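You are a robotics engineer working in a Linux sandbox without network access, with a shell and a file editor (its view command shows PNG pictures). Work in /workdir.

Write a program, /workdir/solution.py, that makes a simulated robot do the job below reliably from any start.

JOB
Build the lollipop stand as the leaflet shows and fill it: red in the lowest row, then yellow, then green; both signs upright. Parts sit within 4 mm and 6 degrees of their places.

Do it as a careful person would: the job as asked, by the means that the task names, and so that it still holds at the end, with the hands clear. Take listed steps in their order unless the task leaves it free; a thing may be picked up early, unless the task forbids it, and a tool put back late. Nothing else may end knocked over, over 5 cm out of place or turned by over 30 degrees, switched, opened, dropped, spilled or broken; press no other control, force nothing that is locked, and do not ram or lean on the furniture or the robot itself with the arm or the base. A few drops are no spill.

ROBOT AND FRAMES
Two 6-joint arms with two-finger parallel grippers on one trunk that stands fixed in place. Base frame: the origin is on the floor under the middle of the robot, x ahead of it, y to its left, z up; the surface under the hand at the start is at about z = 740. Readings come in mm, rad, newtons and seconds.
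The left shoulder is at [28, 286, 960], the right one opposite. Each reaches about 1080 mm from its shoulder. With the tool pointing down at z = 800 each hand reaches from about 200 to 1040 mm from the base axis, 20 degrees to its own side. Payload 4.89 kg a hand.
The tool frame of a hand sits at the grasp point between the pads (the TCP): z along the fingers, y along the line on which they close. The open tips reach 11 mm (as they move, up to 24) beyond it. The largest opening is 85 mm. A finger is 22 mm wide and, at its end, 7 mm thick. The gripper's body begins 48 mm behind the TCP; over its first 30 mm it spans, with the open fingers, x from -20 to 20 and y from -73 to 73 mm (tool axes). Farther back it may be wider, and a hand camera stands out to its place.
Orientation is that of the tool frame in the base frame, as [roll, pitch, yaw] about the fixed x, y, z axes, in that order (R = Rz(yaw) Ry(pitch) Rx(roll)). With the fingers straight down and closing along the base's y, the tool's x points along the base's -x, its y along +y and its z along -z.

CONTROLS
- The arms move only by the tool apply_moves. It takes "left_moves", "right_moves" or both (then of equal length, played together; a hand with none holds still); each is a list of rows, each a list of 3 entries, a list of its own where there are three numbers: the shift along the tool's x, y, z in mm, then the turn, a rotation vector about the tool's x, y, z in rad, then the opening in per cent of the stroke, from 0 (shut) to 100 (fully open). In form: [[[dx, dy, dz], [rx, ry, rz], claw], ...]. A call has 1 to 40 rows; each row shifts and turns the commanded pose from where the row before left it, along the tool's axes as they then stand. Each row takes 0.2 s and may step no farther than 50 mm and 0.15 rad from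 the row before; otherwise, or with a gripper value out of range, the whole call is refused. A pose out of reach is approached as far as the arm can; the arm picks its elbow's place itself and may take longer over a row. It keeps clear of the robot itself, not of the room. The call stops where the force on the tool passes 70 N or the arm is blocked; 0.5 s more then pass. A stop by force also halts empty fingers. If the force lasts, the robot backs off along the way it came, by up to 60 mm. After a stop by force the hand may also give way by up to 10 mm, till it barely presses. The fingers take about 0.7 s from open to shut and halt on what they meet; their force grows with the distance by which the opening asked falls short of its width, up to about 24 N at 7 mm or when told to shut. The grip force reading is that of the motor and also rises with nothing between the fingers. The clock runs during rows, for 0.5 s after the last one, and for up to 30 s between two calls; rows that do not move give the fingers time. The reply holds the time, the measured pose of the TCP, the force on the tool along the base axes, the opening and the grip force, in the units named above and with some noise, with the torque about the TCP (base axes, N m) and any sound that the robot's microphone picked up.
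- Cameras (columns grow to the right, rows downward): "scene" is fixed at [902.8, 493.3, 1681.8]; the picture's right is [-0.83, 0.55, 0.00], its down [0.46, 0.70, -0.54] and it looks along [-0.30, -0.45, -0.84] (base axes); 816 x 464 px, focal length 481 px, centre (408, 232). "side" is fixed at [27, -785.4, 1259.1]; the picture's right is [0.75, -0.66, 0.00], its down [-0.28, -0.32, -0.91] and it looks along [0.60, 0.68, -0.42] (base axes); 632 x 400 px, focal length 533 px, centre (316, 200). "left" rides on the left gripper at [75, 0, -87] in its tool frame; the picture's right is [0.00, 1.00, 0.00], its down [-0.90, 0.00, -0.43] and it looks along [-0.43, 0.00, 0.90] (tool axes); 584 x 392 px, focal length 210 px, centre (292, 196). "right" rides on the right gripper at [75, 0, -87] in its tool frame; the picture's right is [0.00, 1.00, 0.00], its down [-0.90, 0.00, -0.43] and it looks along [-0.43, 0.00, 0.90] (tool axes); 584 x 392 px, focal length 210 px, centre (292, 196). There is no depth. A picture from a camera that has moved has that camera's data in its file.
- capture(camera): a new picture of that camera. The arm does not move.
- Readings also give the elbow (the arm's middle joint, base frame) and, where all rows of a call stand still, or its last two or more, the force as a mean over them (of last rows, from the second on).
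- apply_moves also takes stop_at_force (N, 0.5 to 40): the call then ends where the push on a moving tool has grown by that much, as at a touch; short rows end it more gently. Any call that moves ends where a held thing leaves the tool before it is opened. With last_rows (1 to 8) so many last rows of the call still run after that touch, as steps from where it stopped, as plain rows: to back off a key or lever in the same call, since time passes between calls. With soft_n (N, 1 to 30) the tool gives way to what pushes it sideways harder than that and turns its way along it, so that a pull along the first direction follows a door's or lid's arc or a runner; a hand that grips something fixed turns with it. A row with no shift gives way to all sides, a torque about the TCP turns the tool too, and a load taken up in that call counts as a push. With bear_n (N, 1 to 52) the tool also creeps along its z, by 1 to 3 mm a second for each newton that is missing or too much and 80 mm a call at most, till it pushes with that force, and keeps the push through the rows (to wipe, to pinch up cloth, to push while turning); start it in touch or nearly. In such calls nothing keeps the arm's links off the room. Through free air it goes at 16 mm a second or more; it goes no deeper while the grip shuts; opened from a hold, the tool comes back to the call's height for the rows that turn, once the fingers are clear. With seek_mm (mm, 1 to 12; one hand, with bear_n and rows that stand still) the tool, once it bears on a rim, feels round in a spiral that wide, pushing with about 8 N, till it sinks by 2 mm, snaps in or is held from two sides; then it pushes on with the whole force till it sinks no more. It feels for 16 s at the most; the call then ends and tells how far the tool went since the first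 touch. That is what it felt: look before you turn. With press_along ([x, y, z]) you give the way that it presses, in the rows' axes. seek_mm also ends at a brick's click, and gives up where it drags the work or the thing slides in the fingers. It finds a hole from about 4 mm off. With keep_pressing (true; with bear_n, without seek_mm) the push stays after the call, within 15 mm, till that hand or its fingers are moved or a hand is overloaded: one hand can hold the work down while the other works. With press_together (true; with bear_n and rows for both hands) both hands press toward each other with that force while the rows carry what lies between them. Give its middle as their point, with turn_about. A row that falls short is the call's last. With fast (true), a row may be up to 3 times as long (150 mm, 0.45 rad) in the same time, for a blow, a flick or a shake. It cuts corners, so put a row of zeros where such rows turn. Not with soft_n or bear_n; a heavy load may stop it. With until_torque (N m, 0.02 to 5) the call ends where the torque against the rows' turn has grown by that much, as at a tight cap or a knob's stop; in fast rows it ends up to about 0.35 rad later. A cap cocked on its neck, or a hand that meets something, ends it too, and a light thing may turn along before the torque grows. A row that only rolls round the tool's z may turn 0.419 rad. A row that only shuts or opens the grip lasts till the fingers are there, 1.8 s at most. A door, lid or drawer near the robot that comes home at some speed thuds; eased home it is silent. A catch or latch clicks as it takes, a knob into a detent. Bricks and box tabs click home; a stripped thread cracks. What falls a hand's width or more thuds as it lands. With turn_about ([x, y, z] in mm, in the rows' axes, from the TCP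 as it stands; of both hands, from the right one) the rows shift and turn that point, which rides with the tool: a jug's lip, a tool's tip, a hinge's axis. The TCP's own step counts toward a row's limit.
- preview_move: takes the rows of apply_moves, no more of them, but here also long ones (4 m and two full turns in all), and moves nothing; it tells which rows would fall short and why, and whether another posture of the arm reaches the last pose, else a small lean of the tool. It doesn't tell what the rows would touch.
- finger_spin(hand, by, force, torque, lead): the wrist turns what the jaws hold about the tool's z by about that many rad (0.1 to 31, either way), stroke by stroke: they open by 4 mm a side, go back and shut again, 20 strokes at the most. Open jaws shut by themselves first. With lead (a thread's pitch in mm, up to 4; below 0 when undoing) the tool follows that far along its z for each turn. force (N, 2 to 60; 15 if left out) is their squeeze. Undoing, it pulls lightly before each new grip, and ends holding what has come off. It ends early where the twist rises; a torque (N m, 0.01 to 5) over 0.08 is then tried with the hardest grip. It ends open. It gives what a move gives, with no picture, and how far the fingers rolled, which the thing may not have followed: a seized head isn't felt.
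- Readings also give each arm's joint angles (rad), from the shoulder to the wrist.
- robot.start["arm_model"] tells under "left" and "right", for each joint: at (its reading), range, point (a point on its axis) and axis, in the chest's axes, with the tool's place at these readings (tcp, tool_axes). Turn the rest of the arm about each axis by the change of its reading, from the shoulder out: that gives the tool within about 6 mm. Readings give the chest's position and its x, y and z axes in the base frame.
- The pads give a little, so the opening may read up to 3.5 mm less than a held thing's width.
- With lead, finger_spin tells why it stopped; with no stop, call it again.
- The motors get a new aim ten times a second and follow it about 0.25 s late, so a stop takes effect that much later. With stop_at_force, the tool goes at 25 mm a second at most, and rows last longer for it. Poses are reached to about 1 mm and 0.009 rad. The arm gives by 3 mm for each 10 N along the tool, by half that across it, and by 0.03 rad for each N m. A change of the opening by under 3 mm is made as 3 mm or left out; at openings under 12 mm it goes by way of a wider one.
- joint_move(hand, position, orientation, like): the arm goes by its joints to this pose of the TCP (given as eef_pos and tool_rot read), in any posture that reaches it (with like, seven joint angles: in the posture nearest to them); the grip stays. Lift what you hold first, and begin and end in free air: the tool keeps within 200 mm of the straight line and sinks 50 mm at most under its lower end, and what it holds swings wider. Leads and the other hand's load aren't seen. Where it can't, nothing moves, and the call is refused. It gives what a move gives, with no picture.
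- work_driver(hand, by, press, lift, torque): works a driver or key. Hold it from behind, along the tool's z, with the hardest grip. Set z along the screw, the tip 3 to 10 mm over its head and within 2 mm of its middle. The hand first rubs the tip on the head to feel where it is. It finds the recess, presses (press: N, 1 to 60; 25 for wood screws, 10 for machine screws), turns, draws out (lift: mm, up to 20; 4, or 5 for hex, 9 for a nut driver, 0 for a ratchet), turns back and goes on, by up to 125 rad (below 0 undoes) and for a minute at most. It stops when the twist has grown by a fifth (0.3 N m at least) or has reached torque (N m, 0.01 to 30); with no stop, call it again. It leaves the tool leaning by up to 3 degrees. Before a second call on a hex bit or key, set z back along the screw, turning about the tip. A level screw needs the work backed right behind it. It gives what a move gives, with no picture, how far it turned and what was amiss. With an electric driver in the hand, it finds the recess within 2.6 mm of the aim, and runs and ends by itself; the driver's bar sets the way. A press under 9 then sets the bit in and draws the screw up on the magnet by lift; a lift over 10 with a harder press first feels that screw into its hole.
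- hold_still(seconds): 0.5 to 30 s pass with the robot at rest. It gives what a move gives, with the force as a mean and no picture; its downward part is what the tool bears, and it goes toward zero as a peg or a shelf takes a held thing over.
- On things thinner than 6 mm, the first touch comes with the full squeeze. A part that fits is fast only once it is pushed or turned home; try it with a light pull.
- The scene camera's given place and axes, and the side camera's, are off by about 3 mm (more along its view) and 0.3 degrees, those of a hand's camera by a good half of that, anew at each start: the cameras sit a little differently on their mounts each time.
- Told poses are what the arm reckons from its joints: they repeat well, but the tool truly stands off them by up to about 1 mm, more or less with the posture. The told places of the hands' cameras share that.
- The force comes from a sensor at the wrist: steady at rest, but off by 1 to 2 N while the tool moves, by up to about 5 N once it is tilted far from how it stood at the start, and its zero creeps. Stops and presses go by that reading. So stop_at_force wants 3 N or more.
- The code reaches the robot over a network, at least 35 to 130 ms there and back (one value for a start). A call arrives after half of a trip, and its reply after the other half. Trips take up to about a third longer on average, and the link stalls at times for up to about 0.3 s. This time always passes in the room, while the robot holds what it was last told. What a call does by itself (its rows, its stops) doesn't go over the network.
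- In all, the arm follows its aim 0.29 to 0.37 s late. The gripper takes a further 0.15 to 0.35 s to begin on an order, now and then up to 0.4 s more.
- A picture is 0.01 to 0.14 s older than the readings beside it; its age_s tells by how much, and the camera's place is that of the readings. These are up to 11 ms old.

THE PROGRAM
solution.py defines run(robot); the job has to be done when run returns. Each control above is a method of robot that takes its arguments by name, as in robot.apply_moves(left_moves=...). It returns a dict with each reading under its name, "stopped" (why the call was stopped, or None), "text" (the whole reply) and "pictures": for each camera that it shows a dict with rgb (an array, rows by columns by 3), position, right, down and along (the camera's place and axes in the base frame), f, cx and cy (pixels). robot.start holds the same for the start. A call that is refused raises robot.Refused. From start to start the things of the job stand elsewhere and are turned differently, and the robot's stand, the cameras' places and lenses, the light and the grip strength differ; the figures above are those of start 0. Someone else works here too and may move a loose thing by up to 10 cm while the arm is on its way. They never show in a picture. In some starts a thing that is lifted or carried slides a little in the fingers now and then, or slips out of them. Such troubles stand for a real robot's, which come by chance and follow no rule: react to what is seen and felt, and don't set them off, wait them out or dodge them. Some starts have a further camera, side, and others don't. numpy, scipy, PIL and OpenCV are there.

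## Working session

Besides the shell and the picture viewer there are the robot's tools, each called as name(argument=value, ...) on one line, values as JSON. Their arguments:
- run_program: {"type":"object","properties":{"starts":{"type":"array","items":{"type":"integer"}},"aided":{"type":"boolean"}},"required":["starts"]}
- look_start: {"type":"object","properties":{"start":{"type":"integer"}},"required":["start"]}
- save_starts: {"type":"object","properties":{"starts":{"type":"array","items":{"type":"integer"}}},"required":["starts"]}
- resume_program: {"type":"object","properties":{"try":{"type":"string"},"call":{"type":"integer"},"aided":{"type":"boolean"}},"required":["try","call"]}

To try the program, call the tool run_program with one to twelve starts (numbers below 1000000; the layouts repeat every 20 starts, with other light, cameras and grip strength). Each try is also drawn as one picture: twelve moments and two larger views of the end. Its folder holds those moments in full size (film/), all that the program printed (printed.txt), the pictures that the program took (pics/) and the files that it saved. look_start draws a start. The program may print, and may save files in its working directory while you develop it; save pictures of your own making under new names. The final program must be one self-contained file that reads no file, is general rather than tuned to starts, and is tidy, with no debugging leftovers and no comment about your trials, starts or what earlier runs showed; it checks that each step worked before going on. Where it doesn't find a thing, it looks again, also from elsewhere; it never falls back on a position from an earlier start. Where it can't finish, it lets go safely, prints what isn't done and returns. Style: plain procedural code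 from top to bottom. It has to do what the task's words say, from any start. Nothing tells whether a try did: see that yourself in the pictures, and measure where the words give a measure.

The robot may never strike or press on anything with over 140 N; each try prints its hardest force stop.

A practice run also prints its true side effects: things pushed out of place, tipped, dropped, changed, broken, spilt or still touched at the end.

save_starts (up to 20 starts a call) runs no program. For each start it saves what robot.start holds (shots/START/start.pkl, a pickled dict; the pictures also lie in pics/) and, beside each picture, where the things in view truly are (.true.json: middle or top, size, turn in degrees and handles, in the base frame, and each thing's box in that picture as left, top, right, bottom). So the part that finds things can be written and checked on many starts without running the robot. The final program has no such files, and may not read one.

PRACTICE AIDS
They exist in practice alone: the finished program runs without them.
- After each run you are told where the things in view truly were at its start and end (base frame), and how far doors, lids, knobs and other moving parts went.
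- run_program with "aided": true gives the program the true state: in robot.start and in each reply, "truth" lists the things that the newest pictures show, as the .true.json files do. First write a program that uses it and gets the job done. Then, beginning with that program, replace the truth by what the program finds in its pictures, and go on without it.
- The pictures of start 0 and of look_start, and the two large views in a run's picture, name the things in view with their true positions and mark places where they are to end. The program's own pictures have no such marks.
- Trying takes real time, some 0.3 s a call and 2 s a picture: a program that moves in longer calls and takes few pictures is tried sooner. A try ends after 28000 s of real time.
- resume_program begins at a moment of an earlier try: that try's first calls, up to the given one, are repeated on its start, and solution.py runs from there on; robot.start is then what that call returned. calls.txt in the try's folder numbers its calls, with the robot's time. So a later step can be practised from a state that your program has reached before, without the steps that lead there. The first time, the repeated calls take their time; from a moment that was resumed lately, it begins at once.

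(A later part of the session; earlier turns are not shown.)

run_program(starts=[37,77,97,137], aided=true)

```text
start 37: the program ran to its end; ended at 660 s after 265 calls; force stops 1, the hardest at 70 N; side effects: none; picture: runs/051_start37/film.png
truly, at the start (base frame, mm): stand base middle [650.0, 29.0, 749.0], turned 176.0 degrees; stepped cheek middle [749.0, 361.0, 826.0], turned -95.0 degrees; stepped cheek middle [703.0, 366.0, 826.0], turned -95.0 degrees; price plate middle [692.0, 241.0, 767.0], turned -95.0 degrees; pink sign middle [789.0, 318.0, 793.0], turned -95.0 degrees; white rail middle [536.0, 334.0, 752.0], turned -102.0 degrees; strawberry lollipop middle [444.0, -109.0, 748.0], turned 121.0 degrees; strawberry lollipop middle [656.0, -463.0, 748.0], turned -42.0 degrees; strawberry lollipop middle [516.0, -261.0, 748.0], turned -1.0 degrees; strawberry lollipop middle [685.0, -269.0, 790.0], turned -109.0 degrees; white rail middle [322.0, 70.0, 752.0], turned 113.0 degrees; lemon lollipop middle [713.0, -186.0, 748.0], turned -155.0 degrees; lemon lollipop middle [780.0, -147.0, 748.0], turned -15.0 degrees; lemon lollipop middle [625.0, -433.0, 748.0], turned -117.0 degrees; lemon lollipop middle [754.0, -278.0, 748.0], turned 115.0 degrees; white rail middle [634.0, 300.0, 752.0], turned -86.0 degrees
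truly, at the end (base frame, mm): stand base middle [650.0, 29.0, 749.0], turned 176.0 degrees; stepped cheek middle [749.0, 361.0, 826.0], turned -95.0 degrees; stepped cheek middle [703.0, 366.0, 826.0], turned -95.0 degrees; price plate middle [692.0, 241.0, 767.0], turned -95.0 degrees; pink sign middle [789.0, 318.0, 793.0], turned -95.0 degrees; white rail middle [536.0, 334.0, 752.0], turned -102.0 degrees; strawberry lollipop middle [444.0, -109.0, 748.0], turned 121.0 degrees; strawberry lollipop middle [658.0, -465.0, 748.0], turned -46.0 degrees; strawberry lollipop middle [516.0, -261.0, 748.0], turned -1.0 degrees; strawberry lollipop middle [507.0, -483.0, 748.0], turned -174.0 degrees; white rail middle [322.0, 70.0, 752.0], turned 113.0 degrees; lemon lollipop middle [713.0, -186.0, 748.0], turned -155.0 degrees; lemon lollipop middle [780.0, -147.0, 748.0], turned -15.0 degrees; lemon lollipop middle [622.0, -448.0, 748.0], turned -92.0 degrees; lemon lollipop middle [754.0, -278.0, 748.0], turned 115.0 degrees; white rail middle [634.0, 300.0, 752.0], turned -86.0 degrees
freeing the lollipops: it slipped out of the fingers
freeing the lollipops: it slipped out of the fingers
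freeing the lollipops: it slipped out of the fingers

start 77: the program ran to its end; ended at 666 s after 275 calls; force stops 1, the hardest at 70 N; side effects: none; picture: runs/051_start77/film.png
truly, at the start (base frame, mm): stand base middle [650.0, 29.0, 749.0], turned 176.0 degrees; stepped cheek middle [749.0, 361.0, 826.0], turned -95.0 degrees; stepped cheek middle [703.0, 365.0, 826.0], turned -95.0 degrees; price plate middle [692.0, 241.0, 767.0], turned -95.0 degrees; pink sign middle [789.0, 317.0, 793.0], turned -95.0 degrees; white rail middle [536.0, 334.0, 752.0], turned -102.0 degrees; strawberry lollipop middle [444.0, -109.0, 748.0], turned 121.0 degrees; strawberry lollipop middle [656.0, -464.0, 748.0], turned -42.0 degrees; strawberry lollipop middle [516.0, -261.0, 748.0], turned -1.0 degrees; strawberry lollipop middle [685.0, -269.0, 790.0], turned -109.0 degrees; white rail middle [322.0, 70.0, 752.0], turned 113.0 degrees; lemon lollipop middle [713.0, -186.0, 748.0], turned -155.0 degrees; lemon lollipop middle [780.0, -148.0, 748.0], turned -15.0 degrees; lemon lollipop middle [624.0, -434.0, 748.0], turned -117.0 degrees; lemon lollipop middle [754.0, -278.0, 748.0], turned 115.0 degrees; white rail middle [634.0, 300.0, 752.0], turned -86.0 degrees
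truly, at the end (base frame, mm): stand base middle [650.0, 29.0, 749.0], turned 176.0 degrees; stepped cheek middle [749.0, 361.0, 826.0], turned -95.0 degrees; stepped cheek middle [703.0, 365.0, 826.0], turned -95.0 degrees; price plate middle [692.0, 241.0, 767.0], turned -95.0 degrees; pink sign middle [789.0, 317.0, 793.0], turned -95.0 degrees; white rail middle [536.0, 334.0, 752.0], turned -102.0 degrees; strawberry lollipop middle [444.0, -109.0, 748.0], turned 121.0 degrees; strawberry lollipop middle [656.0, -464.0, 748.0], turned -42.0 degrees; strawberry lollipop middle [516.0, -261.0, 748.0], turned -1.0 degrees; strawberry lollipop middle [720.0, -243.0, 748.0], turned -165.0 degrees; white rail middle [322.0, 70.0, 752.0], turned 113.0 degrees; lemon lollipop middle [723.0, -180.0, 748.0], turned -136.0 degrees; lemon lollipop middle [780.0, -148.0, 748.0], turned -15.0 degrees; lemon lollipop middle [624.0, -434.0, 748.0], turned -117.0 degrees; lemon lollipop middle [754.0, -278.0, 748.0], turned 115.0 degrees; white rail middle [634.0, 300.0, 752.0], turned -86.0 degrees
freeing the lollipops: it slipped out of the fingers
freeing the lollipops: it slipped out of the fingers
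freeing the lollipops: it slipped out of the fingers
freeing the lollipops: it slipped out of the fingers
freeing the lollipops: it slipped out of the fingers

start 97: the program ran to its end; ended at 1070 s after 421 calls; force stops 2, the hardest at 70 N; side effects: none; picture: runs/051_start97/film.png
truly, at the start (base frame, mm): stand base middle [650.0, 29.0, 749.0], turned 176.0 degrees; stepped cheek middle [749.0, 361.0, 826.0], turned -95.0 degrees; stepped cheek middle [703.0, 365.0, 826.0], turned -95.0 degrees; price plate middle [692.0, 241.0, 767.0], turned -95.0 degrees; pink sign middle [789.0, 317.0, 793.0], turned -95.0 degrees; white rail middle [536.0, 334.0, 752.0], turned -102.0 degrees; strawberry lollipop middle [444.0, -109.0, 748.0], turned 121.0 degrees; strawberry lollipop middle [656.0, -464.0, 748.0], turned -42.0 degrees; strawberry lollipop middle [516.0, -261.0, 748.0], turned -1.0 degrees; strawberry lollipop middle [685.0, -269.0, 790.0], turned -109.0 degrees; white rail middle [322.0, 70.0, 752.0], turned 113.0 degrees; lemon lollipop middle [713.0, -186.0, 748.0], turned -155.0 degrees; lemon lollipop middle [780.0, -148.0, 748.0], turned -15.0 degrees; lemon lollipop middle [624.0, -434.0, 748.0], turned -117.0 degrees; lemon lollipop middle [754.0, -278.0, 748.0], turned 115.0 degrees; white rail middle [634.0, 300.0, 752.0], turned -86.0 degrees
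truly, at the end (base frame, mm): stand base middle [650.0, 29.0, 749.0], turned 176.0 degrees; stepped cheek middle [749.0, 361.0, 826.0], turned -95.0 degrees; stepped cheek middle [703.0, 365.0, 826.0], turned -95.0 degrees; price plate middle [692.0, 241.0, 767.0], turned -95.0 degrees; pink sign middle [789.0, 317.0, 793.0], turned -95.0 degrees; white rail middle [536.0, 334.0, 752.0], turned -102.0 degrees; strawberry lollipop middle [444.0, -109.0, 748.0], turned 121.0 degrees; strawberry lollipop middle [657.0, -464.0, 748.0], turned -44.0 degrees; strawberry lollipop middle [515.0, -262.0, 748.0], turned -2.0 degrees; strawberry lollipop middle [509.0, -509.0, 748.0], turned -174.0 degrees; white rail middle [322.0, 70.0, 752.0], turned 113.0 degrees; lemon lollipop middle [713.0, -186.0, 748.0], turned -155.0 degrees; lemon lollipop middle [780.0, -148.0, 748.0], turned -15.0 degrees; lemon lollipop middle [619.0, -455.0, 748.0], turned -79.0 degrees; lemon lollipop middle [754.0, -278.0, 748.0], turned 115.0 degrees; white rail middle [634.0, 300.0, 752.0], turned -86.0 degrees
freeing the lollipops: it slipped out of the fingers
freeing the lollipops: it slipped out of the fingers
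freeing the lollipops: it slipped out of the fingers
freeing the lollipops: it slipped out of the fingers
freeing the lollipops: it slipped out of the fingers
freeing the lollipops: it slipped out of the fingers

start 137: the program ran to its end; ended at 386 s after 162 calls; force stops 1, the hardest at 70 N; side effects: none; picture: runs/051_start137/film.png
truly, at the start (base frame, mm): stand base middle [650.0, 29.0, 749.0], turned 176.0 degrees; stepped cheek middle [749.0, 361.0, 826.0], turned -95.0 degrees; stepped cheek middle [703.0, 366.0, 826.0], turned -95.0 degrees; price plate middle [692.0, 241.0, 767.0], turned -95.0 degrees; pink sign middle [789.0, 318.0, 793.0], turned -95.0 degrees; white rail middle [536.0, 334.0, 752.0], turned -102.0 degrees; strawberry lollipop middle [444.0, -109.0, 748.0], turned 121.0 degrees; strawberry lollipop middle [656.0, -463.0, 748.0], turned -42.0 degrees; strawberry lollipop middle [516.0, -261.0, 748.0], turned -1.0 degrees; strawberry lollipop middle [685.0, -269.0, 790.0], turned -109.0 degrees; white rail middle [322.0, 70.0, 752.0], turned 113.0 degrees; lemon lollipop middle [713.0, -186.0, 748.0], turned -155.0 degrees; lemon lollipop middle [780.0, -147.0, 748.0], turned -15.0 degrees; lemon lollipop middle [625.0, -433.0, 748.0], turned -117.0 degrees; lemon lollipop middle [754.0, -278.0, 748.0], turned 115.0 degrees; white rail middle [634.0, 300.0, 752.0], turned -86.0 degrees
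truly, at the end (base frame, mm): stand base middle [650.0, 29.0, 749.0], turned 176.0 degrees; stepped cheek middle [749.0, 361.0, 826.0], turned -95.0 degrees; stepped cheek middle [703.0, 366.0, 826.0], turned -95.0 degrees; price plate middle [692.0, 241.0, 767.0], turned -95.0 degrees; pink sign middle [789.0, 318.0, 793.0], turned -95.0 degrees; white rail middle [536.0, 334.0, 752.0], turned -102.0 degrees; strawberry lollipop middle [444.0, -109.0, 748.0], turned 121.0 degrees; strawberry lollipop middle [656.0, -463.0, 748.0], turned -42.0 degrees; strawberry lollipop middle [516.0, -261.0, 748.0], turned -1.0 degrees; strawberry lollipop middle [711.0, -240.0, 764.0], turned -138.0 degrees; white rail middle [322.0, 70.0, 752.0], turned 113.0 degrees; lemon lollipop middle [713.0, -186.0, 748.0], turned -155.0 degrees; lemon lollipop middle [780.0, -147.0, 748.0], turned -15.0 degrees; lemon lollipop middle [625.0, -433.0, 748.0], turned -117.0 degrees; lemon lollipop middle [754.0, -278.0, 748.0], turned 115.0 degrees; white rail middle [634.0, 300.0, 752.0], turned -86.0 degrees
freeing the lollipops: it slipped out of the fingers
freeing the lollipops: it slipped out of the fingers
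```

```bash
cd /workdir && for r in $(ls runs | tail -4); do echo $r; grep "^way\|^block\|!!!\|70 N" runs/$r/log.txt | cut -c1-130; done
```

```text
051_start137
block 0.83 [ 612. -292.  740.    0.    0.    0.]
way left red 3 6.5 [  3.3 -12.3 -10.1 -26.8 -34.9 -71.6] 40 [ 684.3 -268.2  821.6]
   .70 l t169 n6  at[ 693.4 -256.6  831. ] err[30.6 -0.4 32.3  0.  -0.4  0.1] F[0.5, -11.5, -5.9] gap25.2 stopped in row 2 (right 
!!!!! freeing the lollipops it slipped out of the fingers
block 0.9 [ 628. -292.  740.    0.    0.    8.]
way left red 4 6.3 [  6.4 -11.1 -10.1 -21.4 -37.1 -57.3] 40 [ 690.8 -259.3  821.6]
!!!!! freeing the lollipops it slipped out of the fingers
block 0.88 [ 628. -288.  740.    0.    0.    4.]
block 0.91 [ 628. -284.  740.    0.    0.    4.]
051_start37
block 0.83 [ 612. -292.  740.    0.    0.  176.]
way left red 4 6.5 [  6.4 -11.1 -10.1 -21.4 -37.1 -57.3] 40 [ 685.7 -268.9  821.4]
!!!!! freeing the lollipops it slipped out of the fingers
block 0.88 [ 620. -300.  740.    0.    0.   12.]
way left red 4 6.7 [ 11.1  -6.4 -10.1 -10.7 -40.  -28.7] 40 [ 687.1 -263.3  821.6]
!!!!! freeing the lollipops it slipped out of the fingers
block 0.9 [ 636. -312.  740.    0.    0.   20.]
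way left red 4 6.6 [ 11.1  -6.4 -10.1 -10.7 -40.  -28.7] 40 [ 691.2 -260.8  821.5]
   .155 l t380 n6  at[ 696.5 -249.7  841.4] err[23.3 -1.5 26.4  0.5  1.7 -0.3] F[1.2, 2.4, 8.0] gap22.4 stopped in row 4 (right ha
!!!!! freeing the lollipops it slipped out of the fingers
block 0.89 [ 624. -316.  740.    0.    0.   12.]
way left red 4 6.5 [  9.   -9.  -10.1 -16.1 -38.8 -43. ] 40 [ 687.7 -280.7  821.3]
block 0.88 [ 636. -324.  740.    0.    0.   20.]
block 0.89 [ 640. -324.  740.    0.    0.   20.]
051_start77
block 0.83 [ 612. -296.  740.    0.    0.    0.]
way left red 4 6.9 [ 12.8   0.  -10.1   0.  -41.    0. ] 40 [ 684.9 -269.7  821.3]
!!!!! freeing the lollipops it slipped out of the fingers
block 0.92 [ 612. -300.  740.    0.    0.    0.]
way left red 1 6.6 [  9.   -9.  -10.1 -16.1 -38.8 -43. ] 40 [ 686.  -276.8  822. ]
!!!!! freeing the lollipops it slipped out of the fingers
block 0.91 [ 612. -300.  740.    0.    0.  176.]
way left red 4 6.0 [  -9.    -9.   -10.1  -47.8  -19.8 -127.9] 40 [ 682.5 -280.2  821.4]
!!!!! freeing the lollipops it slipped out of the fingers
block 0.9 [ 616. -300.  740.    0.    0.    4.]
way left red 4 6.4 [  6.4 -11.1 -10.1 -21.4 -37.1 -57.3] 40 [ 684.2 -274.   821. ]
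   .185 l t456 n6  at[ 687.2 -264.3  859.4] err[10.1 -0.5 13.7  0.7 -0.1  0.3] F[-0.3, 1.2, 0.9] gap0.0 stopped in row 6 (right ha
!!!!! freeing the lollipops it slipped out of the fingers
block 0.92 [ 616. -284.  740.    0.    0.  176.]
way left red 4 6.3 [  3.3 -12.3 -10.1 -26.8 -34.9 -71.6] 40 [ 688.  -266.8  821.3]
!!!!! freeing the lollipops it slipped out of the fingers
block 0.93 [ 612. -280.  740.    0.    0.  176.]
block 0.92 [ 612. -280.  740.    0.    0.  176.]
051_start97
block 0.83 [ 612. -296.  740.    0.    0.  176.]
way left red 4 6.5 [  6.4 -11.1 -10.1 -21.4 -37.1 -57.3] 40 [ 684.8 -270.   821.2]
!!!!! freeing the lollipops it slipped out of the fingers
block 0.92 [ 620. -304.  740.    0.    0.    4.]
way left red 3 6.2 [ -3.3 -12.3 -10.1 -37.4 -28.7 -99.9] 40 [ 690.6 -276.1  821.3]
!!!!! freeing the lollipops it slipped out of the fingers
block 0.92 [ 624. -304.  740.    0.    0.    0.]
way left red 4 6.3 [  6.4 -11.1 -10.1 -21.4 -37.1 -57.3] 40 [ 691.1 -279.8  821.2]
   .163 l t409 n17  at[ 688.7 -270.6  863.5] err[ 75.2 -13.5  97.8   1.2   1.   -0.7] F[0.6, 0.1, -1.4] gap0.0 stopped in row 3 (r
!!!!! freeing the lollipops it slipped out of the fingers
block 0.91 [ 620. -312.  740.    0.    0.    4.]
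way left red 3 6.3 [  6.4 -11.1 -10.1 -21.4 -37.1 -57.3] 40 [ 687.9 -284.2  821.5]
   .216 l t544 n6  at[ 689.5 -274.   874.9] err[ 1.   1.5  2.7 -0.7 -1.4 -0. ] F[0.5, -0.2, -0.9] gap0.0 stopped in row 6 (right h
!!!!! freeing the lollipops it slipped out of the fingers
block 0.92 [ 624. -316.  740.    0.    0.    8.]
way left red 4 6.4 [  9.   -9.  -10.1 -16.1 -38.8 -43. ] 40 [ 686.4 -280.9  821.3]
!!!!! freeing the lollipops it slipped out of the fingers
block 0.89 [ 636. -328.  740.    0.    0.   24.]
way left red 3 6.7 [ 12.3  -3.3 -10.1  -5.4 -40.8 -14.4] 40 [ 690.  -279.2  821.8]
!!!!! freeing the lollipops it slipped out of the fingers
block 0.88 [ 636. -336.  740.    0.    0.   24.]
way left red 4 6.5 [  9.   -9.  -10.1 -16.1 -38.8 -43. ] 40 [ 689.9 -281.6  821.4]
block 0.86 [ 640. -332.  740.    0.    0.   32.]
block 0.85 [ 640. -332.  740.    0.    0.   28.]
```

```bash
cd /workdir && cat final.sh && ./final.sh && wc -l solution.py && grep -n "def persist" -A25 solution.py && grep -n "def run" -A70 solution.py
```

```text
#!/bin/bash
# final.sh : the clean build
cd /workdir; cat p1.py p2.py p3.py p4.py p5.py | grep -v '# dbg$' > solution.py && python -m py_compile solution.py && python -m pyflakes solution.py 2>/dev/null; grep -n 'LOG\|snap(\|six(' solution.py; wc solution.py
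  2018  13951 104298 solution.py
2018 solution.py
1960:def persist(robot, what, kind, step, *arguments):
1961-    """Does a step; after a setback it frees the hands, looks again and tries anew."""
1962-    snags.clear()
1963-    for attempt in range(8):
1964-        try:
1965-            if attempt:
1966-                find_again(robot, kind, attempt)
1967-            return step(robot, *arguments)
1968-        except Setback as trouble:
1969-            print(f"{what}: {trouble}")
1970-            recover(robot)
1971-    raise Setback(what)
1972-
1973-
1974-def fill_rows(robot):
1975-    """Fills the empty holes until a look at the rows shows a lollipop in each."""
1976-    for _ in range(3):
1977-        for name in hole_seats():
1978-            persist(robot, name, kind_of(name), fill_hole, name)
1979-        persist(robot, "the check of the rows", None, check_holes)
1980-        if all(name in seats for name in hole_seats()):
1981-            return
1982-    raise Setback("filling the rows")
1983-
1984-
1985-def run(robot):
1985:def run(robot):
1986-    for side in SIDES:
1987-        hands[side] = {"opening": 85.0, "holds": None, "engaged": False, "width": 0.0}
1988-    note(robot.start)
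1989-    for side, hand in hands.items():
1990-        hand["mount"] = inverse(hand["pose"]) @ camera_frame(robot.start["pictures"][side])
1991-    try:
1992-        for attempt in range(4):
1993-            try:
1994-                learn_table(robot, attempt)
1995-                break
1996-            except Setback as trouble:
1997-                print(f"looking over the table: {trouble}")
1998-                recover(robot)
1999-        else:
2000-            raise Setback("finding the parts")
2001-        persist(robot, "freeing the lollipops", None, pull_from_block)
2002-        persist(robot, "clearing the site", None, clear_site)
2003-        for seat in SEATS["cheek"]:
2004-            persist(robot, "a cheek", "cheek", fit_in, "cheek", seat)
2005-        persist(robot, "the price plate", "plate", fit_in, "plate", SEATS["plate"][0])
2006-        for seat in SEATS["rail"]:
2007-            persist(robot, "a rail", "rail", fit_in, "rail", across_cheeks(seat))
2008-        fill_rows(robot)
2009-        persist(robot, "the sign", "sign", fit_in, "sign", across_cheeks(SEATS["sign"][0]))
2010-        fill_rows(robot)
2011-        print("The stand is built and filled.")
2012-    except Setback as trouble:
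2013-        print(f"Not done: {trouble}, and the steps after it.")
2014-    for side in SIDES:
2015-        try:
2016-            go(robot, side, REST[side], 85)
2017-        except Setback as trouble:
2018-            print(f"The {side} arm is not at rest: {trouble}")
```

run_program(starts=[200,203,205,206,208,217,201,202,204,207])

```text
start 200: the program ran to its end; ended at 1314 s after 632 calls; force stops 0; side effects: none; picture: runs/052_start200/film.png
truly, at the start (base frame, mm): stand base middle [503.0, -7.0, 749.0], turned -92.0 degrees; stepped cheek middle [766.0, 315.0, 826.0], turned -107.0 degrees; stepped cheek middle [722.0, 328.0, 826.0], turned -107.0 degrees; price plate middle [686.0, 209.0, 767.0], turned -107.0 degrees; pink sign middle [797.0, 264.0, 793.0], turned -107.0 degrees; white rail middle [547.0, 263.0, 752.0], turned -92.0 degrees; strawberry lollipop middle [819.0, -335.0, 748.0], turned -89.0 degrees; strawberry lollipop middle [664.0, 8.0, 748.0], turned 20.0 degrees; strawberry lollipop middle [753.0, -193.0, 748.0], turned 80.0 degrees; strawberry lollipop middle [659.0, -102.0, 748.0], turned 90.0 degrees; white rail middle [618.0, 305.0, 752.0], turned -90.0 degrees; lemon lollipop middle [781.0, -445.0, 748.0], turned 177.0 degrees; lemon lollipop middle [737.0, 56.0, 748.0], turned 77.0 degrees; lemon lollipop middle [804.0, -265.0, 748.0], turned 162.0 degrees; lemon lollipop middle [636.0, -449.0, 748.0], turned -30.0 degrees; white rail middle [421.0, 286.0, 752.0], turned 125.0 degrees
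truly, at the end (base frame, mm): stand base middle [503.0, -7.0, 749.0], turned -92.0 degrees; stepped cheek middle [515.0, 92.0, 826.0], turned -2.0 degrees; stepped cheek middle [508.0, -108.0, 826.0], turned -2.0 degrees; price plate middle [422.0, -5.0, 767.0], turned -92.0 degrees; pink sign middle [574.0, -10.0, 923.0], turned -92.0 degrees; white rail middle [502.0, -7.0, 807.0], turned -92.0 degrees; strawberry lollipop middle [460.0, 62.0, 821.0], turned -93.0 degrees; strawberry lollipop middle [455.0, -78.0, 821.0], turned 103.0 degrees; strawberry lollipop middle [459.0, 15.0, 821.0], turned 88.0 degrees; strawberry lollipop middle [457.0, -31.0, 821.0], turned 105.0 degrees; white rail middle [460.0, -7.0, 783.0], turned -92.0 degrees; lemon lollipop middle [502.0, -27.0, 845.0], turned 74.0 degrees; lemon lollipop middle [501.0, 18.0, 845.0], turned 29.0 degrees; lemon lollipop middle [502.0, 60.0, 845.0], turned 118.0 degrees; lemon lollipop middle [500.0, -78.0, 845.0], turned 74.0 degrees; white rail middle [544.0, -9.0, 831.0], turned 88.0 degrees
red lollipop 4: the stick does not find the hole
The stand is built and filled.

start 203: the program ran to its end; ended at 1258 s after 600 calls; force stops 0; side effects: none; picture: runs/052_start203/film.png
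truly, at the start (base frame, mm): stand base middle [474.0, 105.0, 749.0], turned -167.0 degrees; stepped cheek middle [782.0, 434.0, 826.0], turned -110.0 degrees; stepped cheek middle [739.0, 450.0, 826.0], turned -110.0 degrees; price plate middle [696.0, 332.0, 767.0], turned -110.0 degrees; pink sign middle [810.0, 382.0, 793.0], turned -110.0 degrees; white rail middle [450.0, 415.0, 752.0], turned -75.0 degrees; strawberry lollipop middle [581.0, -373.0, 748.0], turned 105.0 degrees; strawberry lollipop middle [712.0, 66.0, 748.0], turned -150.0 degrees; strawberry lollipop middle [482.0, -161.0, 748.0], turned -126.0 degrees; strawberry lollipop middle [762.0, -215.0, 748.0], turned -129.0 degrees; white rail middle [539.0, 395.0, 752.0], turned -85.0 degrees; lemon lollipop middle [490.0, -342.0, 748.0], turned -87.0 degrees; lemon lollipop middle [768.0, 189.0, 748.0], turned -64.0 degrees; lemon lollipop middle [541.0, -63.0, 748.0], turned -98.0 degrees; lemon lollipop middle [727.0, -41.0, 748.0], turned 101.0 degrees; white rail middle [602.0, 425.0, 752.0], turned -95.0 degrees
truly, at the end (base frame, mm): stand base middle [474.0, 105.0, 749.0], turned -167.0 degrees; stepped cheek middle [574.0, 118.0, 826.0], turned -77.0 degrees; stepped cheek middle [379.0, 74.0, 826.0], turned -77.0 degrees; price plate middle [456.0, 184.0, 767.0], turned -167.0 degrees; pink sign middle [490.0, 35.0, 923.0], turned -167.0 degrees; white rail middle [484.0, 64.0, 831.0], turned -167.0 degrees; strawberry lollipop middle [534.0, 163.0, 821.0], turned 28.0 degrees; strawberry lollipop middle [444.0, 144.0, 821.0], turned 28.0 degrees; strawberry lollipop middle [398.0, 133.0, 821.0], turned -31.0 degrees; strawberry lollipop middle [487.0, 154.0, 821.0], turned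 -2.0 degrees; white rail middle [474.0, 105.0, 807.0], turned -167.0 degrees; lemon lollipop middle [541.0, 120.0, 845.0], turned -2.0 degrees; lemon lollipop middle [405.0, 91.0, 845.0], turned -16.0 degrees; lemon lollipop middle [497.0, 113.0, 845.0], turned -3.0 degrees; lemon lollipop middle [452.0, 102.0, 845.0], turned 12.0 degrees; white rail middle [465.0, 146.0, 783.0], turned -167.0 degrees
The stand is built and filled.

start 205: the program ran to its end; ended at 1260 s after 633 calls; force stops 0; side effects: none; picture: runs/052_start205/film.png
truly, at the start (base frame, mm): stand base middle [600.0, -15.0, 749.0], turned -90.0 degrees; stepped cheek middle [751.0, 349.0, 826.0], turned -100.0 degrees; stepped cheek middle [706.0, 357.0, 826.0], turned -100.0 degrees; price plate middle [685.0, 234.0, 767.0], turned -100.0 degrees; pink sign middle [788.0, 302.0, 793.0], turned -100.0 degrees; white rail middle [388.0, 129.0, 752.0], turned 65.0 degrees; strawberry lollipop middle [417.0, -46.0, 748.0], turned 89.0 degrees; strawberry lollipop middle [763.0, -248.0, 748.0], turned 78.0 degrees; strawberry lollipop middle [748.0, -285.0, 748.0], turned 26.0 degrees; strawberry lollipop middle [488.0, -196.0, 748.0], turned 6.0 degrees; white rail middle [534.0, 244.0, 752.0], turned -88.0 degrees; lemon lollipop middle [397.0, -125.0, 748.0], turned 76.0 degrees; lemon lollipop middle [757.0, -49.0, 748.0], turned 26.0 degrees; lemon lollipop middle [775.0, -164.0, 748.0], turned 7.0 degrees; lemon lollipop middle [395.0, -198.0, 748.0], turned -54.0 degrees; white rail middle [599.0, 268.0, 752.0], turned -90.0 degrees
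truly, at the end (base frame, mm): stand base middle [600.0, -15.0, 749.0], turned -90.0 degrees; stepped cheek middle [608.0, 85.0, 826.0], turned 0.0 degrees; stepped cheek middle [608.0, -115.0, 826.0], turned 0.0 degrees; price plate middle [519.0, -15.0, 767.0], turned -90.0 degrees; pink sign middle [671.0, -15.0, 923.0], turned -90.0 degrees; white rail middle [599.0, -16.0, 807.0], turned 90.0 degrees; strawberry lollipop middle [558.0, -86.0, 821.0], turned 104.0 degrees; strawberry lollipop middle [554.0, 54.0, 821.0], turned 106.0 degrees; strawberry lollipop middle [555.0, 6.0, 821.0], turned 76.0 degrees; strawberry lollipop middle [555.0, -38.0, 821.0], turned 135.0 degrees; white rail middle [640.0, -15.0, 831.0], turned -90.0 degrees; lemon lollipop middle [597.0, -83.0, 845.0], turned 104.0 degrees; lemon lollipop middle [597.0, -38.0, 845.0], turned 73.0 degrees; lemon lollipop middle [598.0, 8.0, 845.0], turned 74.0 degrees; lemon lollipop middle [597.0, 54.0, 845.0], turned 74.0 degrees; white rail middle [556.0, -16.0, 783.0], turned -90.0 degrees
The stand is built and filled.

start 206: the program ran to its end; ended at 1379 s after 677 calls; force stops 0; side effects: none; picture: runs/052_start206/film.png
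truly, at the start (base frame, mm): stand base middle [650.0, -115.0, 749.0], turned -90.0 degrees; stepped cheek middle [875.0, 226.0, 826.0], turned -117.0 degrees; stepped cheek middle [834.0, 247.0, 826.0], turned -117.0 degrees; price plate middle [777.0, 137.0, 767.0], turned -117.0 degrees; pink sign middle [896.0, 170.0, 793.0], turned -117.0 degrees; white rail middle [408.0, 222.0, 752.0], turned -56.0 degrees; strawberry lollipop middle [765.0, -299.0, 748.0], turned 13.0 degrees; strawberry lollipop middle [443.0, -263.0, 748.0], turned -41.0 degrees; strawberry lollipop middle [790.0, -439.0, 748.0], turned 116.0 degrees; strawberry lollipop middle [686.0, -608.0, 748.0], turned -103.0 degrees; white rail middle [526.0, 148.0, 752.0], turned -85.0 degrees; lemon lollipop middle [435.0, -385.0, 748.0], turned 45.0 degrees; lemon lollipop middle [805.0, -12.0, 748.0], turned 85.0 degrees; lemon lollipop middle [631.0, -272.0, 748.0], turned 83.0 degrees; lemon lollipop middle [461.0, -170.0, 748.0], turned -137.0 degrees; white rail middle [665.0, 172.0, 752.0], turned -102.0 degrees
truly, at the end (base frame, mm): stand base middle [650.0, -115.0, 749.0], turned -90.0 degrees; stepped cheek middle [660.0, -15.0, 826.0], turned 0.0 degrees; stepped cheek middle [660.0, -215.0, 826.0], turned 0.0 degrees; price plate middle [569.0, -115.0, 767.0], turned -90.0 degrees; pink sign middle [722.0, -115.0, 923.0], turned -90.0 degrees; white rail middle [692.0, -115.0, 831.0], turned -90.0 degrees; strawberry lollipop middle [606.0, -138.0, 821.0], turned 105.0 degrees; strawberry lollipop middle [605.0, -94.0, 821.0], turned 76.0 degrees; strawberry lollipop middle [606.0, -45.0, 821.0], turned 104.0 degrees; strawberry lollipop middle [610.0, -181.0, 821.0],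 turned 76.0 degrees; white rail middle [650.0, -115.0, 807.0], turned -90.0 degrees; lemon lollipop middle [648.0, -90.0, 845.0], turned 75.0 degrees; lemon lollipop middle [651.0, -45.0, 845.0], turned 148.0 degrees; lemon lollipop middle [648.0, -137.0, 845.0], turned 104.0 degrees; lemon lollipop middle [648.0, -184.0, 845.0], turned 76.0 degrees; white rail middle [608.0, -114.0, 783.0], turned -90.0 degrees
yellow lollipop 4: it slipped out of the fingers
The stand is built and filled.

start 208: the program ran to its end; ended at 1289 s after 670 calls; force stops 0; side effects: none; picture: runs/052_start208/film.png
truly, at the start (base frame, mm): stand base middle [632.0, -41.0, 749.0], turned -88.0 degrees; stepped cheek middle [873.0, 251.0, 826.0], turned -112.0 degrees; stepped cheek middle [831.0, 268.0, 826.0], turned -112.0 degrees; price plate middle [784.0, 153.0, 767.0], turned -112.0 degrees; pink sign middle [899.0, 198.0, 793.0], turned -112.0 degrees; white rail middle [481.0, 302.0, 752.0], turned -87.0 degrees; strawberry lollipop middle [409.0, -154.0, 748.0], turned -41.0 degrees; strawberry lollipop middle [722.0, -195.0, 748.0], turned 99.0 degrees; strawberry lollipop middle [426.0, -270.0, 748.0], turned 40.0 degrees; strawberry lollipop middle [727.0, -491.0, 748.0], turned 164.0 degrees; white rail middle [491.0, 19.0, 752.0], turned 84.0 degrees; lemon lollipop middle [493.0, -461.0, 748.0], turned -1.0 degrees; lemon lollipop middle [533.0, -299.0, 768.0], turned 81.0 degrees; lemon lollipop middle [657.0, -506.0, 748.0], turned 34.0 degrees; lemon lollipop middle [703.0, -246.0, 752.0], turned -93.0 degrees; white rail middle [667.0, 294.0, 752.0], turned 64.0 degrees
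truly, at the end (base frame, mm): stand base middle [632.0, -41.0, 749.0], turned -88.0 degrees; stepped cheek middle [639.0, 59.0, 826.0], turned 2.0 degrees; stepped cheek middle [645.0, -140.0, 826.0], turned 2.0 degrees; price plate middle [551.0, -43.0, 767.0], turned -88.0 degrees; pink sign middle [704.0, -38.0, 923.0], turned -88.0 degrees; white rail middle [632.0, -40.0, 807.0], turned -88.0 degrees; strawberry lollipop middle [587.0, 26.0, 821.0], turned 77.0 degrees; strawberry lollipop middle [593.0, -68.0, 821.0], turned 76.0 degrees; strawberry lollipop middle [589.0, -109.0, 821.0], turned 107.0 degrees; strawberry lollipop middle [588.0, -21.0, 821.0], turned 77.0 degrees; white rail middle [590.0, -43.0, 783.0], turned 92.0 degrees; lemon lollipop middle [635.0, -61.0, 845.0], turned 108.0 degrees; lemon lollipop middle [630.0, -20.0, 845.0], turned 17.0 degrees; lemon lollipop middle [633.0, -112.0, 845.0], turned 77.0 degrees; lemon lollipop middle [629.0, 26.0, 845.0], turned -15.0 degrees; white rail middle [674.0, -40.0, 831.0], turned 92.0 degrees
yellow lollipop 3: it is not where it was seen
The stand is built and filled.

start 217: the program ran to its end; ended at 2010 s after 889 calls; force stops 4, the hardest at 70 N; side effects: none; picture: runs/052_start217/film.png
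truly, at the start (base frame, mm): stand base middle [650.0, 29.0, 749.0], turned 176.0 degrees; stepped cheek middle [749.0, 361.0, 826.0], turned -95.0 degrees; stepped cheek middle [703.0, 366.0, 826.0], turned -95.0 degrees; price plate middle [692.0, 241.0, 767.0], turned -95.0 degrees; pink sign middle [789.0, 318.0, 793.0], turned -95.0 degrees; white rail middle [536.0, 334.0, 752.0], turned -102.0 degrees; strawberry lollipop middle [444.0, -109.0, 748.0], turned 121.0 degrees; strawberry lollipop middle [656.0, -463.0, 748.0], turned -42.0 degrees; strawberry lollipop middle [516.0, -261.0, 748.0], turned -1.0 degrees; strawberry lollipop middle [685.0, -269.0, 790.0], turned -109.0 degrees; white rail middle [322.0, 70.0, 752.0], turned 113.0 degrees; lemon lollipop middle [713.0, -186.0, 748.0], turned -155.0 degrees; lemon lollipop middle [780.0, -147.0, 748.0], turned -15.0 degrees; lemon lollipop middle [625.0, -433.0, 748.0], turned -117.0 degrees; lemon lollipop middle [754.0, -278.0, 748.0], turned 115.0 degrees; white rail middle [634.0, 300.0, 752.0], turned -86.0 degrees
truly, at the end (base frame, mm): stand base middle [650.0, 29.0, 749.0], turned 176.0 degrees; stepped cheek middle [750.0, 13.0, 826.0], turned -94.0 degrees; stepped cheek middle [550.0, 26.0, 826.0], turned -94.0 degrees; price plate middle [655.0, 110.0, 767.0], turned 177.0 degrees; pink sign middle [646.0, -42.0, 923.0], turned 176.0 degrees; white rail middle [648.0, -13.0, 831.0], turned 176.0 degrees; strawberry lollipop middle [721.0, 69.0, 821.0], turned -4.0 degrees; strawberry lollipop middle [586.0, 78.0, 821.0], turned -1.0 degrees; strawberry lollipop middle [628.0, 75.0, 821.0], turned -18.0 degrees; strawberry lollipop middle [677.0, 68.0, 821.0], turned -108.0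 degrees; white rail middle [651.0, 29.0, 807.0], turned -4.0 degrees; lemon lollipop middle [674.0, 28.0, 845.0], turned 11.0 degrees; lemon lollipop middle [629.0, 33.0, 845.0], turned -4.0 degrees; lemon lollipop middle [718.0, 27.0, 845.0], turned -140.0 degrees; lemon lollipop middle [581.0, 36.0, 845.0], turned 11.0 degrees; white rail middle [654.0, 72.0, 783.0], turned 177.0 degrees
freeing the lollipops: it slipped out of the fingers
freeing the lollipops: it slipped out of the fingers
freeing the lollipops: there is no clear way
red lollipop 3: it slipped out of the fingers
red lollipop 3: it slipped out of the fingers
The stand is built and filled.

start 201: the program ran to its end; ended at 1291 s after 622 calls; force stops 0; side effects: none; picture: runs/052_start201/film.png
truly, at the start (base frame, mm): stand base middle [600.0, 35.0, 749.0], turned -90.0 degrees; stepped cheek middle [820.0, 386.0, 826.0], turned -89.0 degrees; stepped cheek middle [774.0, 385.0, 826.0], turned -89.0 degrees; price plate middle [775.0, 260.0, 767.0], turned -89.0 degrees; pink sign middle [864.0, 346.0, 793.0], turned -89.0 degrees; white rail middle [448.0, 305.0, 752.0], turned -78.0 degrees; strawberry lollipop middle [608.0, -450.0, 748.0], turned 117.0 degrees; strawberry lollipop middle [441.0, 81.0, 748.0], turned 144.0 degrees; strawberry lollipop middle [359.0, -101.0, 748.0], turned 80.0 degrees; strawberry lollipop middle [744.0, -307.0, 748.0], turned 120.0 degrees; white rail middle [558.0, 311.0, 752.0], turned -81.0 degrees; lemon lollipop middle [465.0, -165.0, 748.0], turned -176.0 degrees; lemon lollipop middle [372.0, -238.0, 748.0], turned 106.0 degrees; lemon lollipop middle [720.0, -188.0, 748.0], turned 175.0 degrees; lemon lollipop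 middle [645.0, -129.0, 748.0], turned 89.0 degrees; white rail middle [663.0, 310.0, 752.0], turned -67.0 degrees
truly, at the end (base frame, mm): stand base middle [600.0, 35.0, 749.0], turned -90.0 degrees; stepped cheek middle [609.0, 135.0, 826.0], turned 0.0 degrees; stepped cheek middle [609.0, -65.0, 826.0], turned 0.0 degrees; price plate middle [519.0, 35.0, 767.0], turned -90.0 degrees; pink sign middle [672.0, 35.0, 923.0], turned -90.0 degrees; white rail middle [557.0, 35.0, 783.0], turned -90.0 degrees; strawberry lollipop middle [555.0, -32.0, 821.0], turned 106.0 degrees; strawberry lollipop middle [559.0, 60.0, 821.0], turned 57.0 degrees; strawberry lollipop middle [555.0, 14.0, 821.0], turned 107.0 degrees; strawberry lollipop middle [555.0, 106.0, 821.0], turned 75.0 degrees; white rail middle [642.0, 36.0, 831.0], turned -90.0 degrees; lemon lollipop middle [597.0, -36.0, 845.0], turned 75.0 degrees; lemon lollipop middle [597.0, 10.0, 845.0], turned 75.0 degrees; lemon lollipop middle [597.0, 56.0, 845.0], turned 105.0 degrees; lemon lollipop middle [598.0, 102.0, 845.0], turned 75.0 degrees; white rail middle [600.0, 35.0, 807.0], turned -90.0 degrees
yellow lollipop 4: it is not where it was seen
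The stand is built and filled.

start 202: the program ran to its end; ended at 1202 s after 565 calls; force stops 0; side effects: none; picture: runs/052_start202/film.png
truly, at the start (base frame, mm): stand base middle [707.0, 101.0, 749.0], turned -87.0 degrees; stepped cheek middle [872.0, 426.0, 826.0], turned -91.0 degrees; stepped cheek middle [826.0, 426.0, 826.0], turned -91.0 degrees; price plate middle [824.0, 301.0, 767.0], turned -91.0 degrees; pink sign middle [915.0, 385.0, 793.0], turned -91.0 degrees; white rail middle [639.0, 394.0, 752.0], turned 86.0 degrees; strawberry lollipop middle [869.0, -273.0, 748.0], turned -37.0 degrees; strawberry lollipop middle [755.0, -69.0, 748.0], turned -74.0 degrees; strawberry lollipop middle [603.0, -379.0, 748.0], turned -144.0 degrees; strawberry lollipop middle [869.0, -198.0, 748.0], turned 128.0 degrees; white rail middle [754.0, 367.0, 752.0], turned 97.0 degrees; lemon lollipop middle [484.0, 51.0, 748.0], turned -15.0 degrees; lemon lollipop middle [862.0, 47.0, 748.0], turned 72.0 degrees; lemon lollipop middle [715.0, -404.0, 748.0], turned 112.0 degrees; lemon lollipop middle [730.0, -298.0, 764.0], turned -75.0 degrees; white rail middle [460.0, 419.0, 752.0], turned 59.0 degrees
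truly, at the end (base frame, mm): stand base middle [707.0, 101.0, 749.0], turned -87.0 degrees; stepped cheek middle [711.0, 201.0, 826.0], turned 3.0 degrees; stepped cheek middle [721.0, 1.0, 826.0], turned 3.0 degrees; price plate middle [626.0, 97.0, 767.0], turned -87.0 degrees; pink sign middle [778.0, 104.0, 923.0], turned -87.0 degrees; white rail middle [747.0, 103.0, 831.0], turned 93.0 degrees; strawberry lollipop middle [661.0, 121.0, 821.0], turned 78.0 degrees; strawberry lollipop middle [663.0, 75.0, 821.0], turned 79.0 degrees; strawberry lollipop middle [666.0, 29.0, 821.0], turned 80.0 degrees; strawberry lollipop middle [659.0, 167.0, 821.0], turned 108.0 degrees; white rail middle [706.0, 101.0, 807.0], turned 93.0 degrees; lemon lollipop middle [708.0, 31.0, 845.0], turned 108.0 degrees; lemon lollipop middle [701.0, 170.0, 845.0], turned 107.0 degrees; lemon lollipop middle [706.0, 78.0, 845.0], turned 110.0 degrees; lemon lollipop middle [703.0, 123.0, 845.0], turned -132.0 degrees; white rail middle [664.0, 99.0, 783.0], turned 93.0 degrees
The stand is built and filled.

start 204: the program ran to its end; ended at 1314 s after 651 calls; force stops 0; side effects: none; picture: runs/052_start204/film.png
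truly, at the start (base frame, mm): stand base middle [750.0, 35.0, 749.0], turned -90.0 degrees; stepped cheek middle [919.0, 400.0, 826.0], turned -75.0 degrees; stepped cheek middle [875.0, 388.0, 826.0], turned -75.0 degrees; price plate middle [907.0, 268.0, 767.0], turned -75.0 degrees; pink sign middle [972.0, 373.0, 793.0], turned -75.0 degrees; white rail middle [525.0, 297.0, 752.0], turned -59.0 degrees; strawberry lollipop middle [600.0, -18.0, 748.0], turned -88.0 degrees; strawberry lollipop middle [596.0, -258.0, 748.0], turned -5.0 degrees; strawberry lollipop middle [860.0, -204.0, 748.0], turned 32.0 degrees; strawberry lollipop middle [690.0, -133.0, 748.0], turned -44.0 degrees; white rail middle [727.0, 297.0, 752.0], turned -86.0 degrees; lemon lollipop middle [858.0, -437.0, 748.0], turned -87.0 degrees; lemon lollipop middle [922.0, -94.0, 748.0], turned -135.0 degrees; lemon lollipop middle [508.0, -95.0, 748.0], turned 153.0 degrees; lemon lollipop middle [932.0, -198.0, 748.0], turned 42.0 degrees; white rail middle [792.0, 373.0, 752.0], turned 96.0 degrees
truly, at the end (base frame, mm): stand base middle [750.0, 35.0, 749.0], turned -90.0 degrees; stepped cheek middle [759.0, 135.0, 826.0], turned 0.0 degrees; stepped cheek middle [759.0, -65.0, 826.0], turned 0.0 degrees; price plate middle [669.0, 35.0, 767.0], turned -90.0 degrees; pink sign middle [821.0, 35.0, 923.0], turned -90.0 degrees; white rail middle [790.0, 35.0, 831.0], turned -90.0 degrees; strawberry lollipop middle [706.0, -32.0, 821.0], turned 75.0 degrees; strawberry lollipop middle [706.0, 14.0, 821.0], turned 75.0 degrees; strawberry lollipop middle [707.0, 60.0, 821.0], turned 89.0 degrees; strawberry lollipop middle [705.0, 106.0, 821.0], turned 45.0 degrees; white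 rail middle [707.0, 35.0, 783.0], turned -90.0 degrees; lemon lollipop middle [746.0, -32.0, 845.0], turned 75.0 degrees; lemon lollipop middle [750.0, 106.0, 845.0], turned 105.0 degrees; lemon lollipop middle [747.0, 10.0, 845.0], turned 75.0 degrees; lemon lollipop middle [750.0, 56.0, 845.0], turned 75.0 degrees; white rail middle [749.0, 35.0, 807.0], turned 90.0 degrees
a rail: it is not where it was seen
the sign: it is not where it should be
The stand is built and filled.

start 207: the program ran to its end; ended at 1391 s after 638 calls; force stops 0; side effects: none; picture: runs/052_start207/film.png
truly, at the start (base frame, mm): stand base middle [483.0, -86.0, 749.0], turned 155.0 degrees; stepped cheek middle [814.0, 255.0, 826.0], turned -98.0 degrees; stepped cheek middle [768.0, 262.0, 826.0], turned -98.0 degrees; price plate middle [750.0, 138.0, 767.0], turned -98.0 degrees; pink sign middle [851.0, 210.0, 793.0], turned -98.0 degrees; white rail middle [428.0, 194.0, 752.0], turned 109.0 degrees; strawberry lollipop middle [737.0, -86.0, 748.0], turned 155.0 degrees; strawberry lollipop middle [557.0, -492.0, 748.0], turned 154.0 degrees; strawberry lollipop middle [631.0, -541.0, 748.0], turned 78.0 degrees; strawberry lollipop middle [652.0, -489.0, 748.0], turned 101.0 degrees; white rail middle [569.0, 239.0, 752.0], turned -84.0 degrees; lemon lollipop middle [758.0, -313.0, 748.0], turned 155.0 degrees; lemon lollipop middle [799.0, -99.0, 748.0], turned -86.0 degrees; lemon lollipop middle [559.0, -355.0, 748.0], turned 173.0 degrees; lemon lollipop middle [429.0, -367.0, 748.0], turned -139.0 degrees; white rail middle [678.0, 271.0, 752.0], turned -87.0 degrees
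truly, at the end (base frame, mm): stand base middle [483.0, -86.0, 749.0], turned 155.0 degrees; stepped cheek middle [569.0, -136.0, 826.0], turned -115.0 degrees; stepped cheek middle [388.0, -52.0, 826.0], turned -115.0 degrees; price plate middle [516.0, -12.0, 767.0], turned -25.0 degrees; pink sign middle [453.0, -150.0, 923.0], turned 155.0 degrees; white rail middle [466.0, -123.0, 831.0], turned -25.0 degrees; strawberry lollipop middle [480.0, -40.0, 821.0], turned 21.0 degrees; strawberry lollipop middle [520.0, -58.0, 821.0], turned -40.0 degrees; strawberry lollipop middle [440.0, -17.0, 821.0], turned -10.0 degrees; strawberry lollipop middle [562.0, -75.0, 821.0], turned -101.0 degrees; white rail middle [500.0, -47.0, 783.0], turned 156.0 degrees; lemon lollipop middle [423.0, -55.0, 845.0], turned -10.0 degrees; lemon lollipop middle [465.0, -75.0, 845.0], turned -10.0 degrees; lemon lollipop middle [504.0, -95.0, 845.0], turned -23.0 degrees; lemon lollipop middle [548.0, -116.0, 845.0], turned -38.0 degrees; white rail middle [483.0, -85.0, 807.0], turned 155.0 degrees
The stand is built and filled.
```

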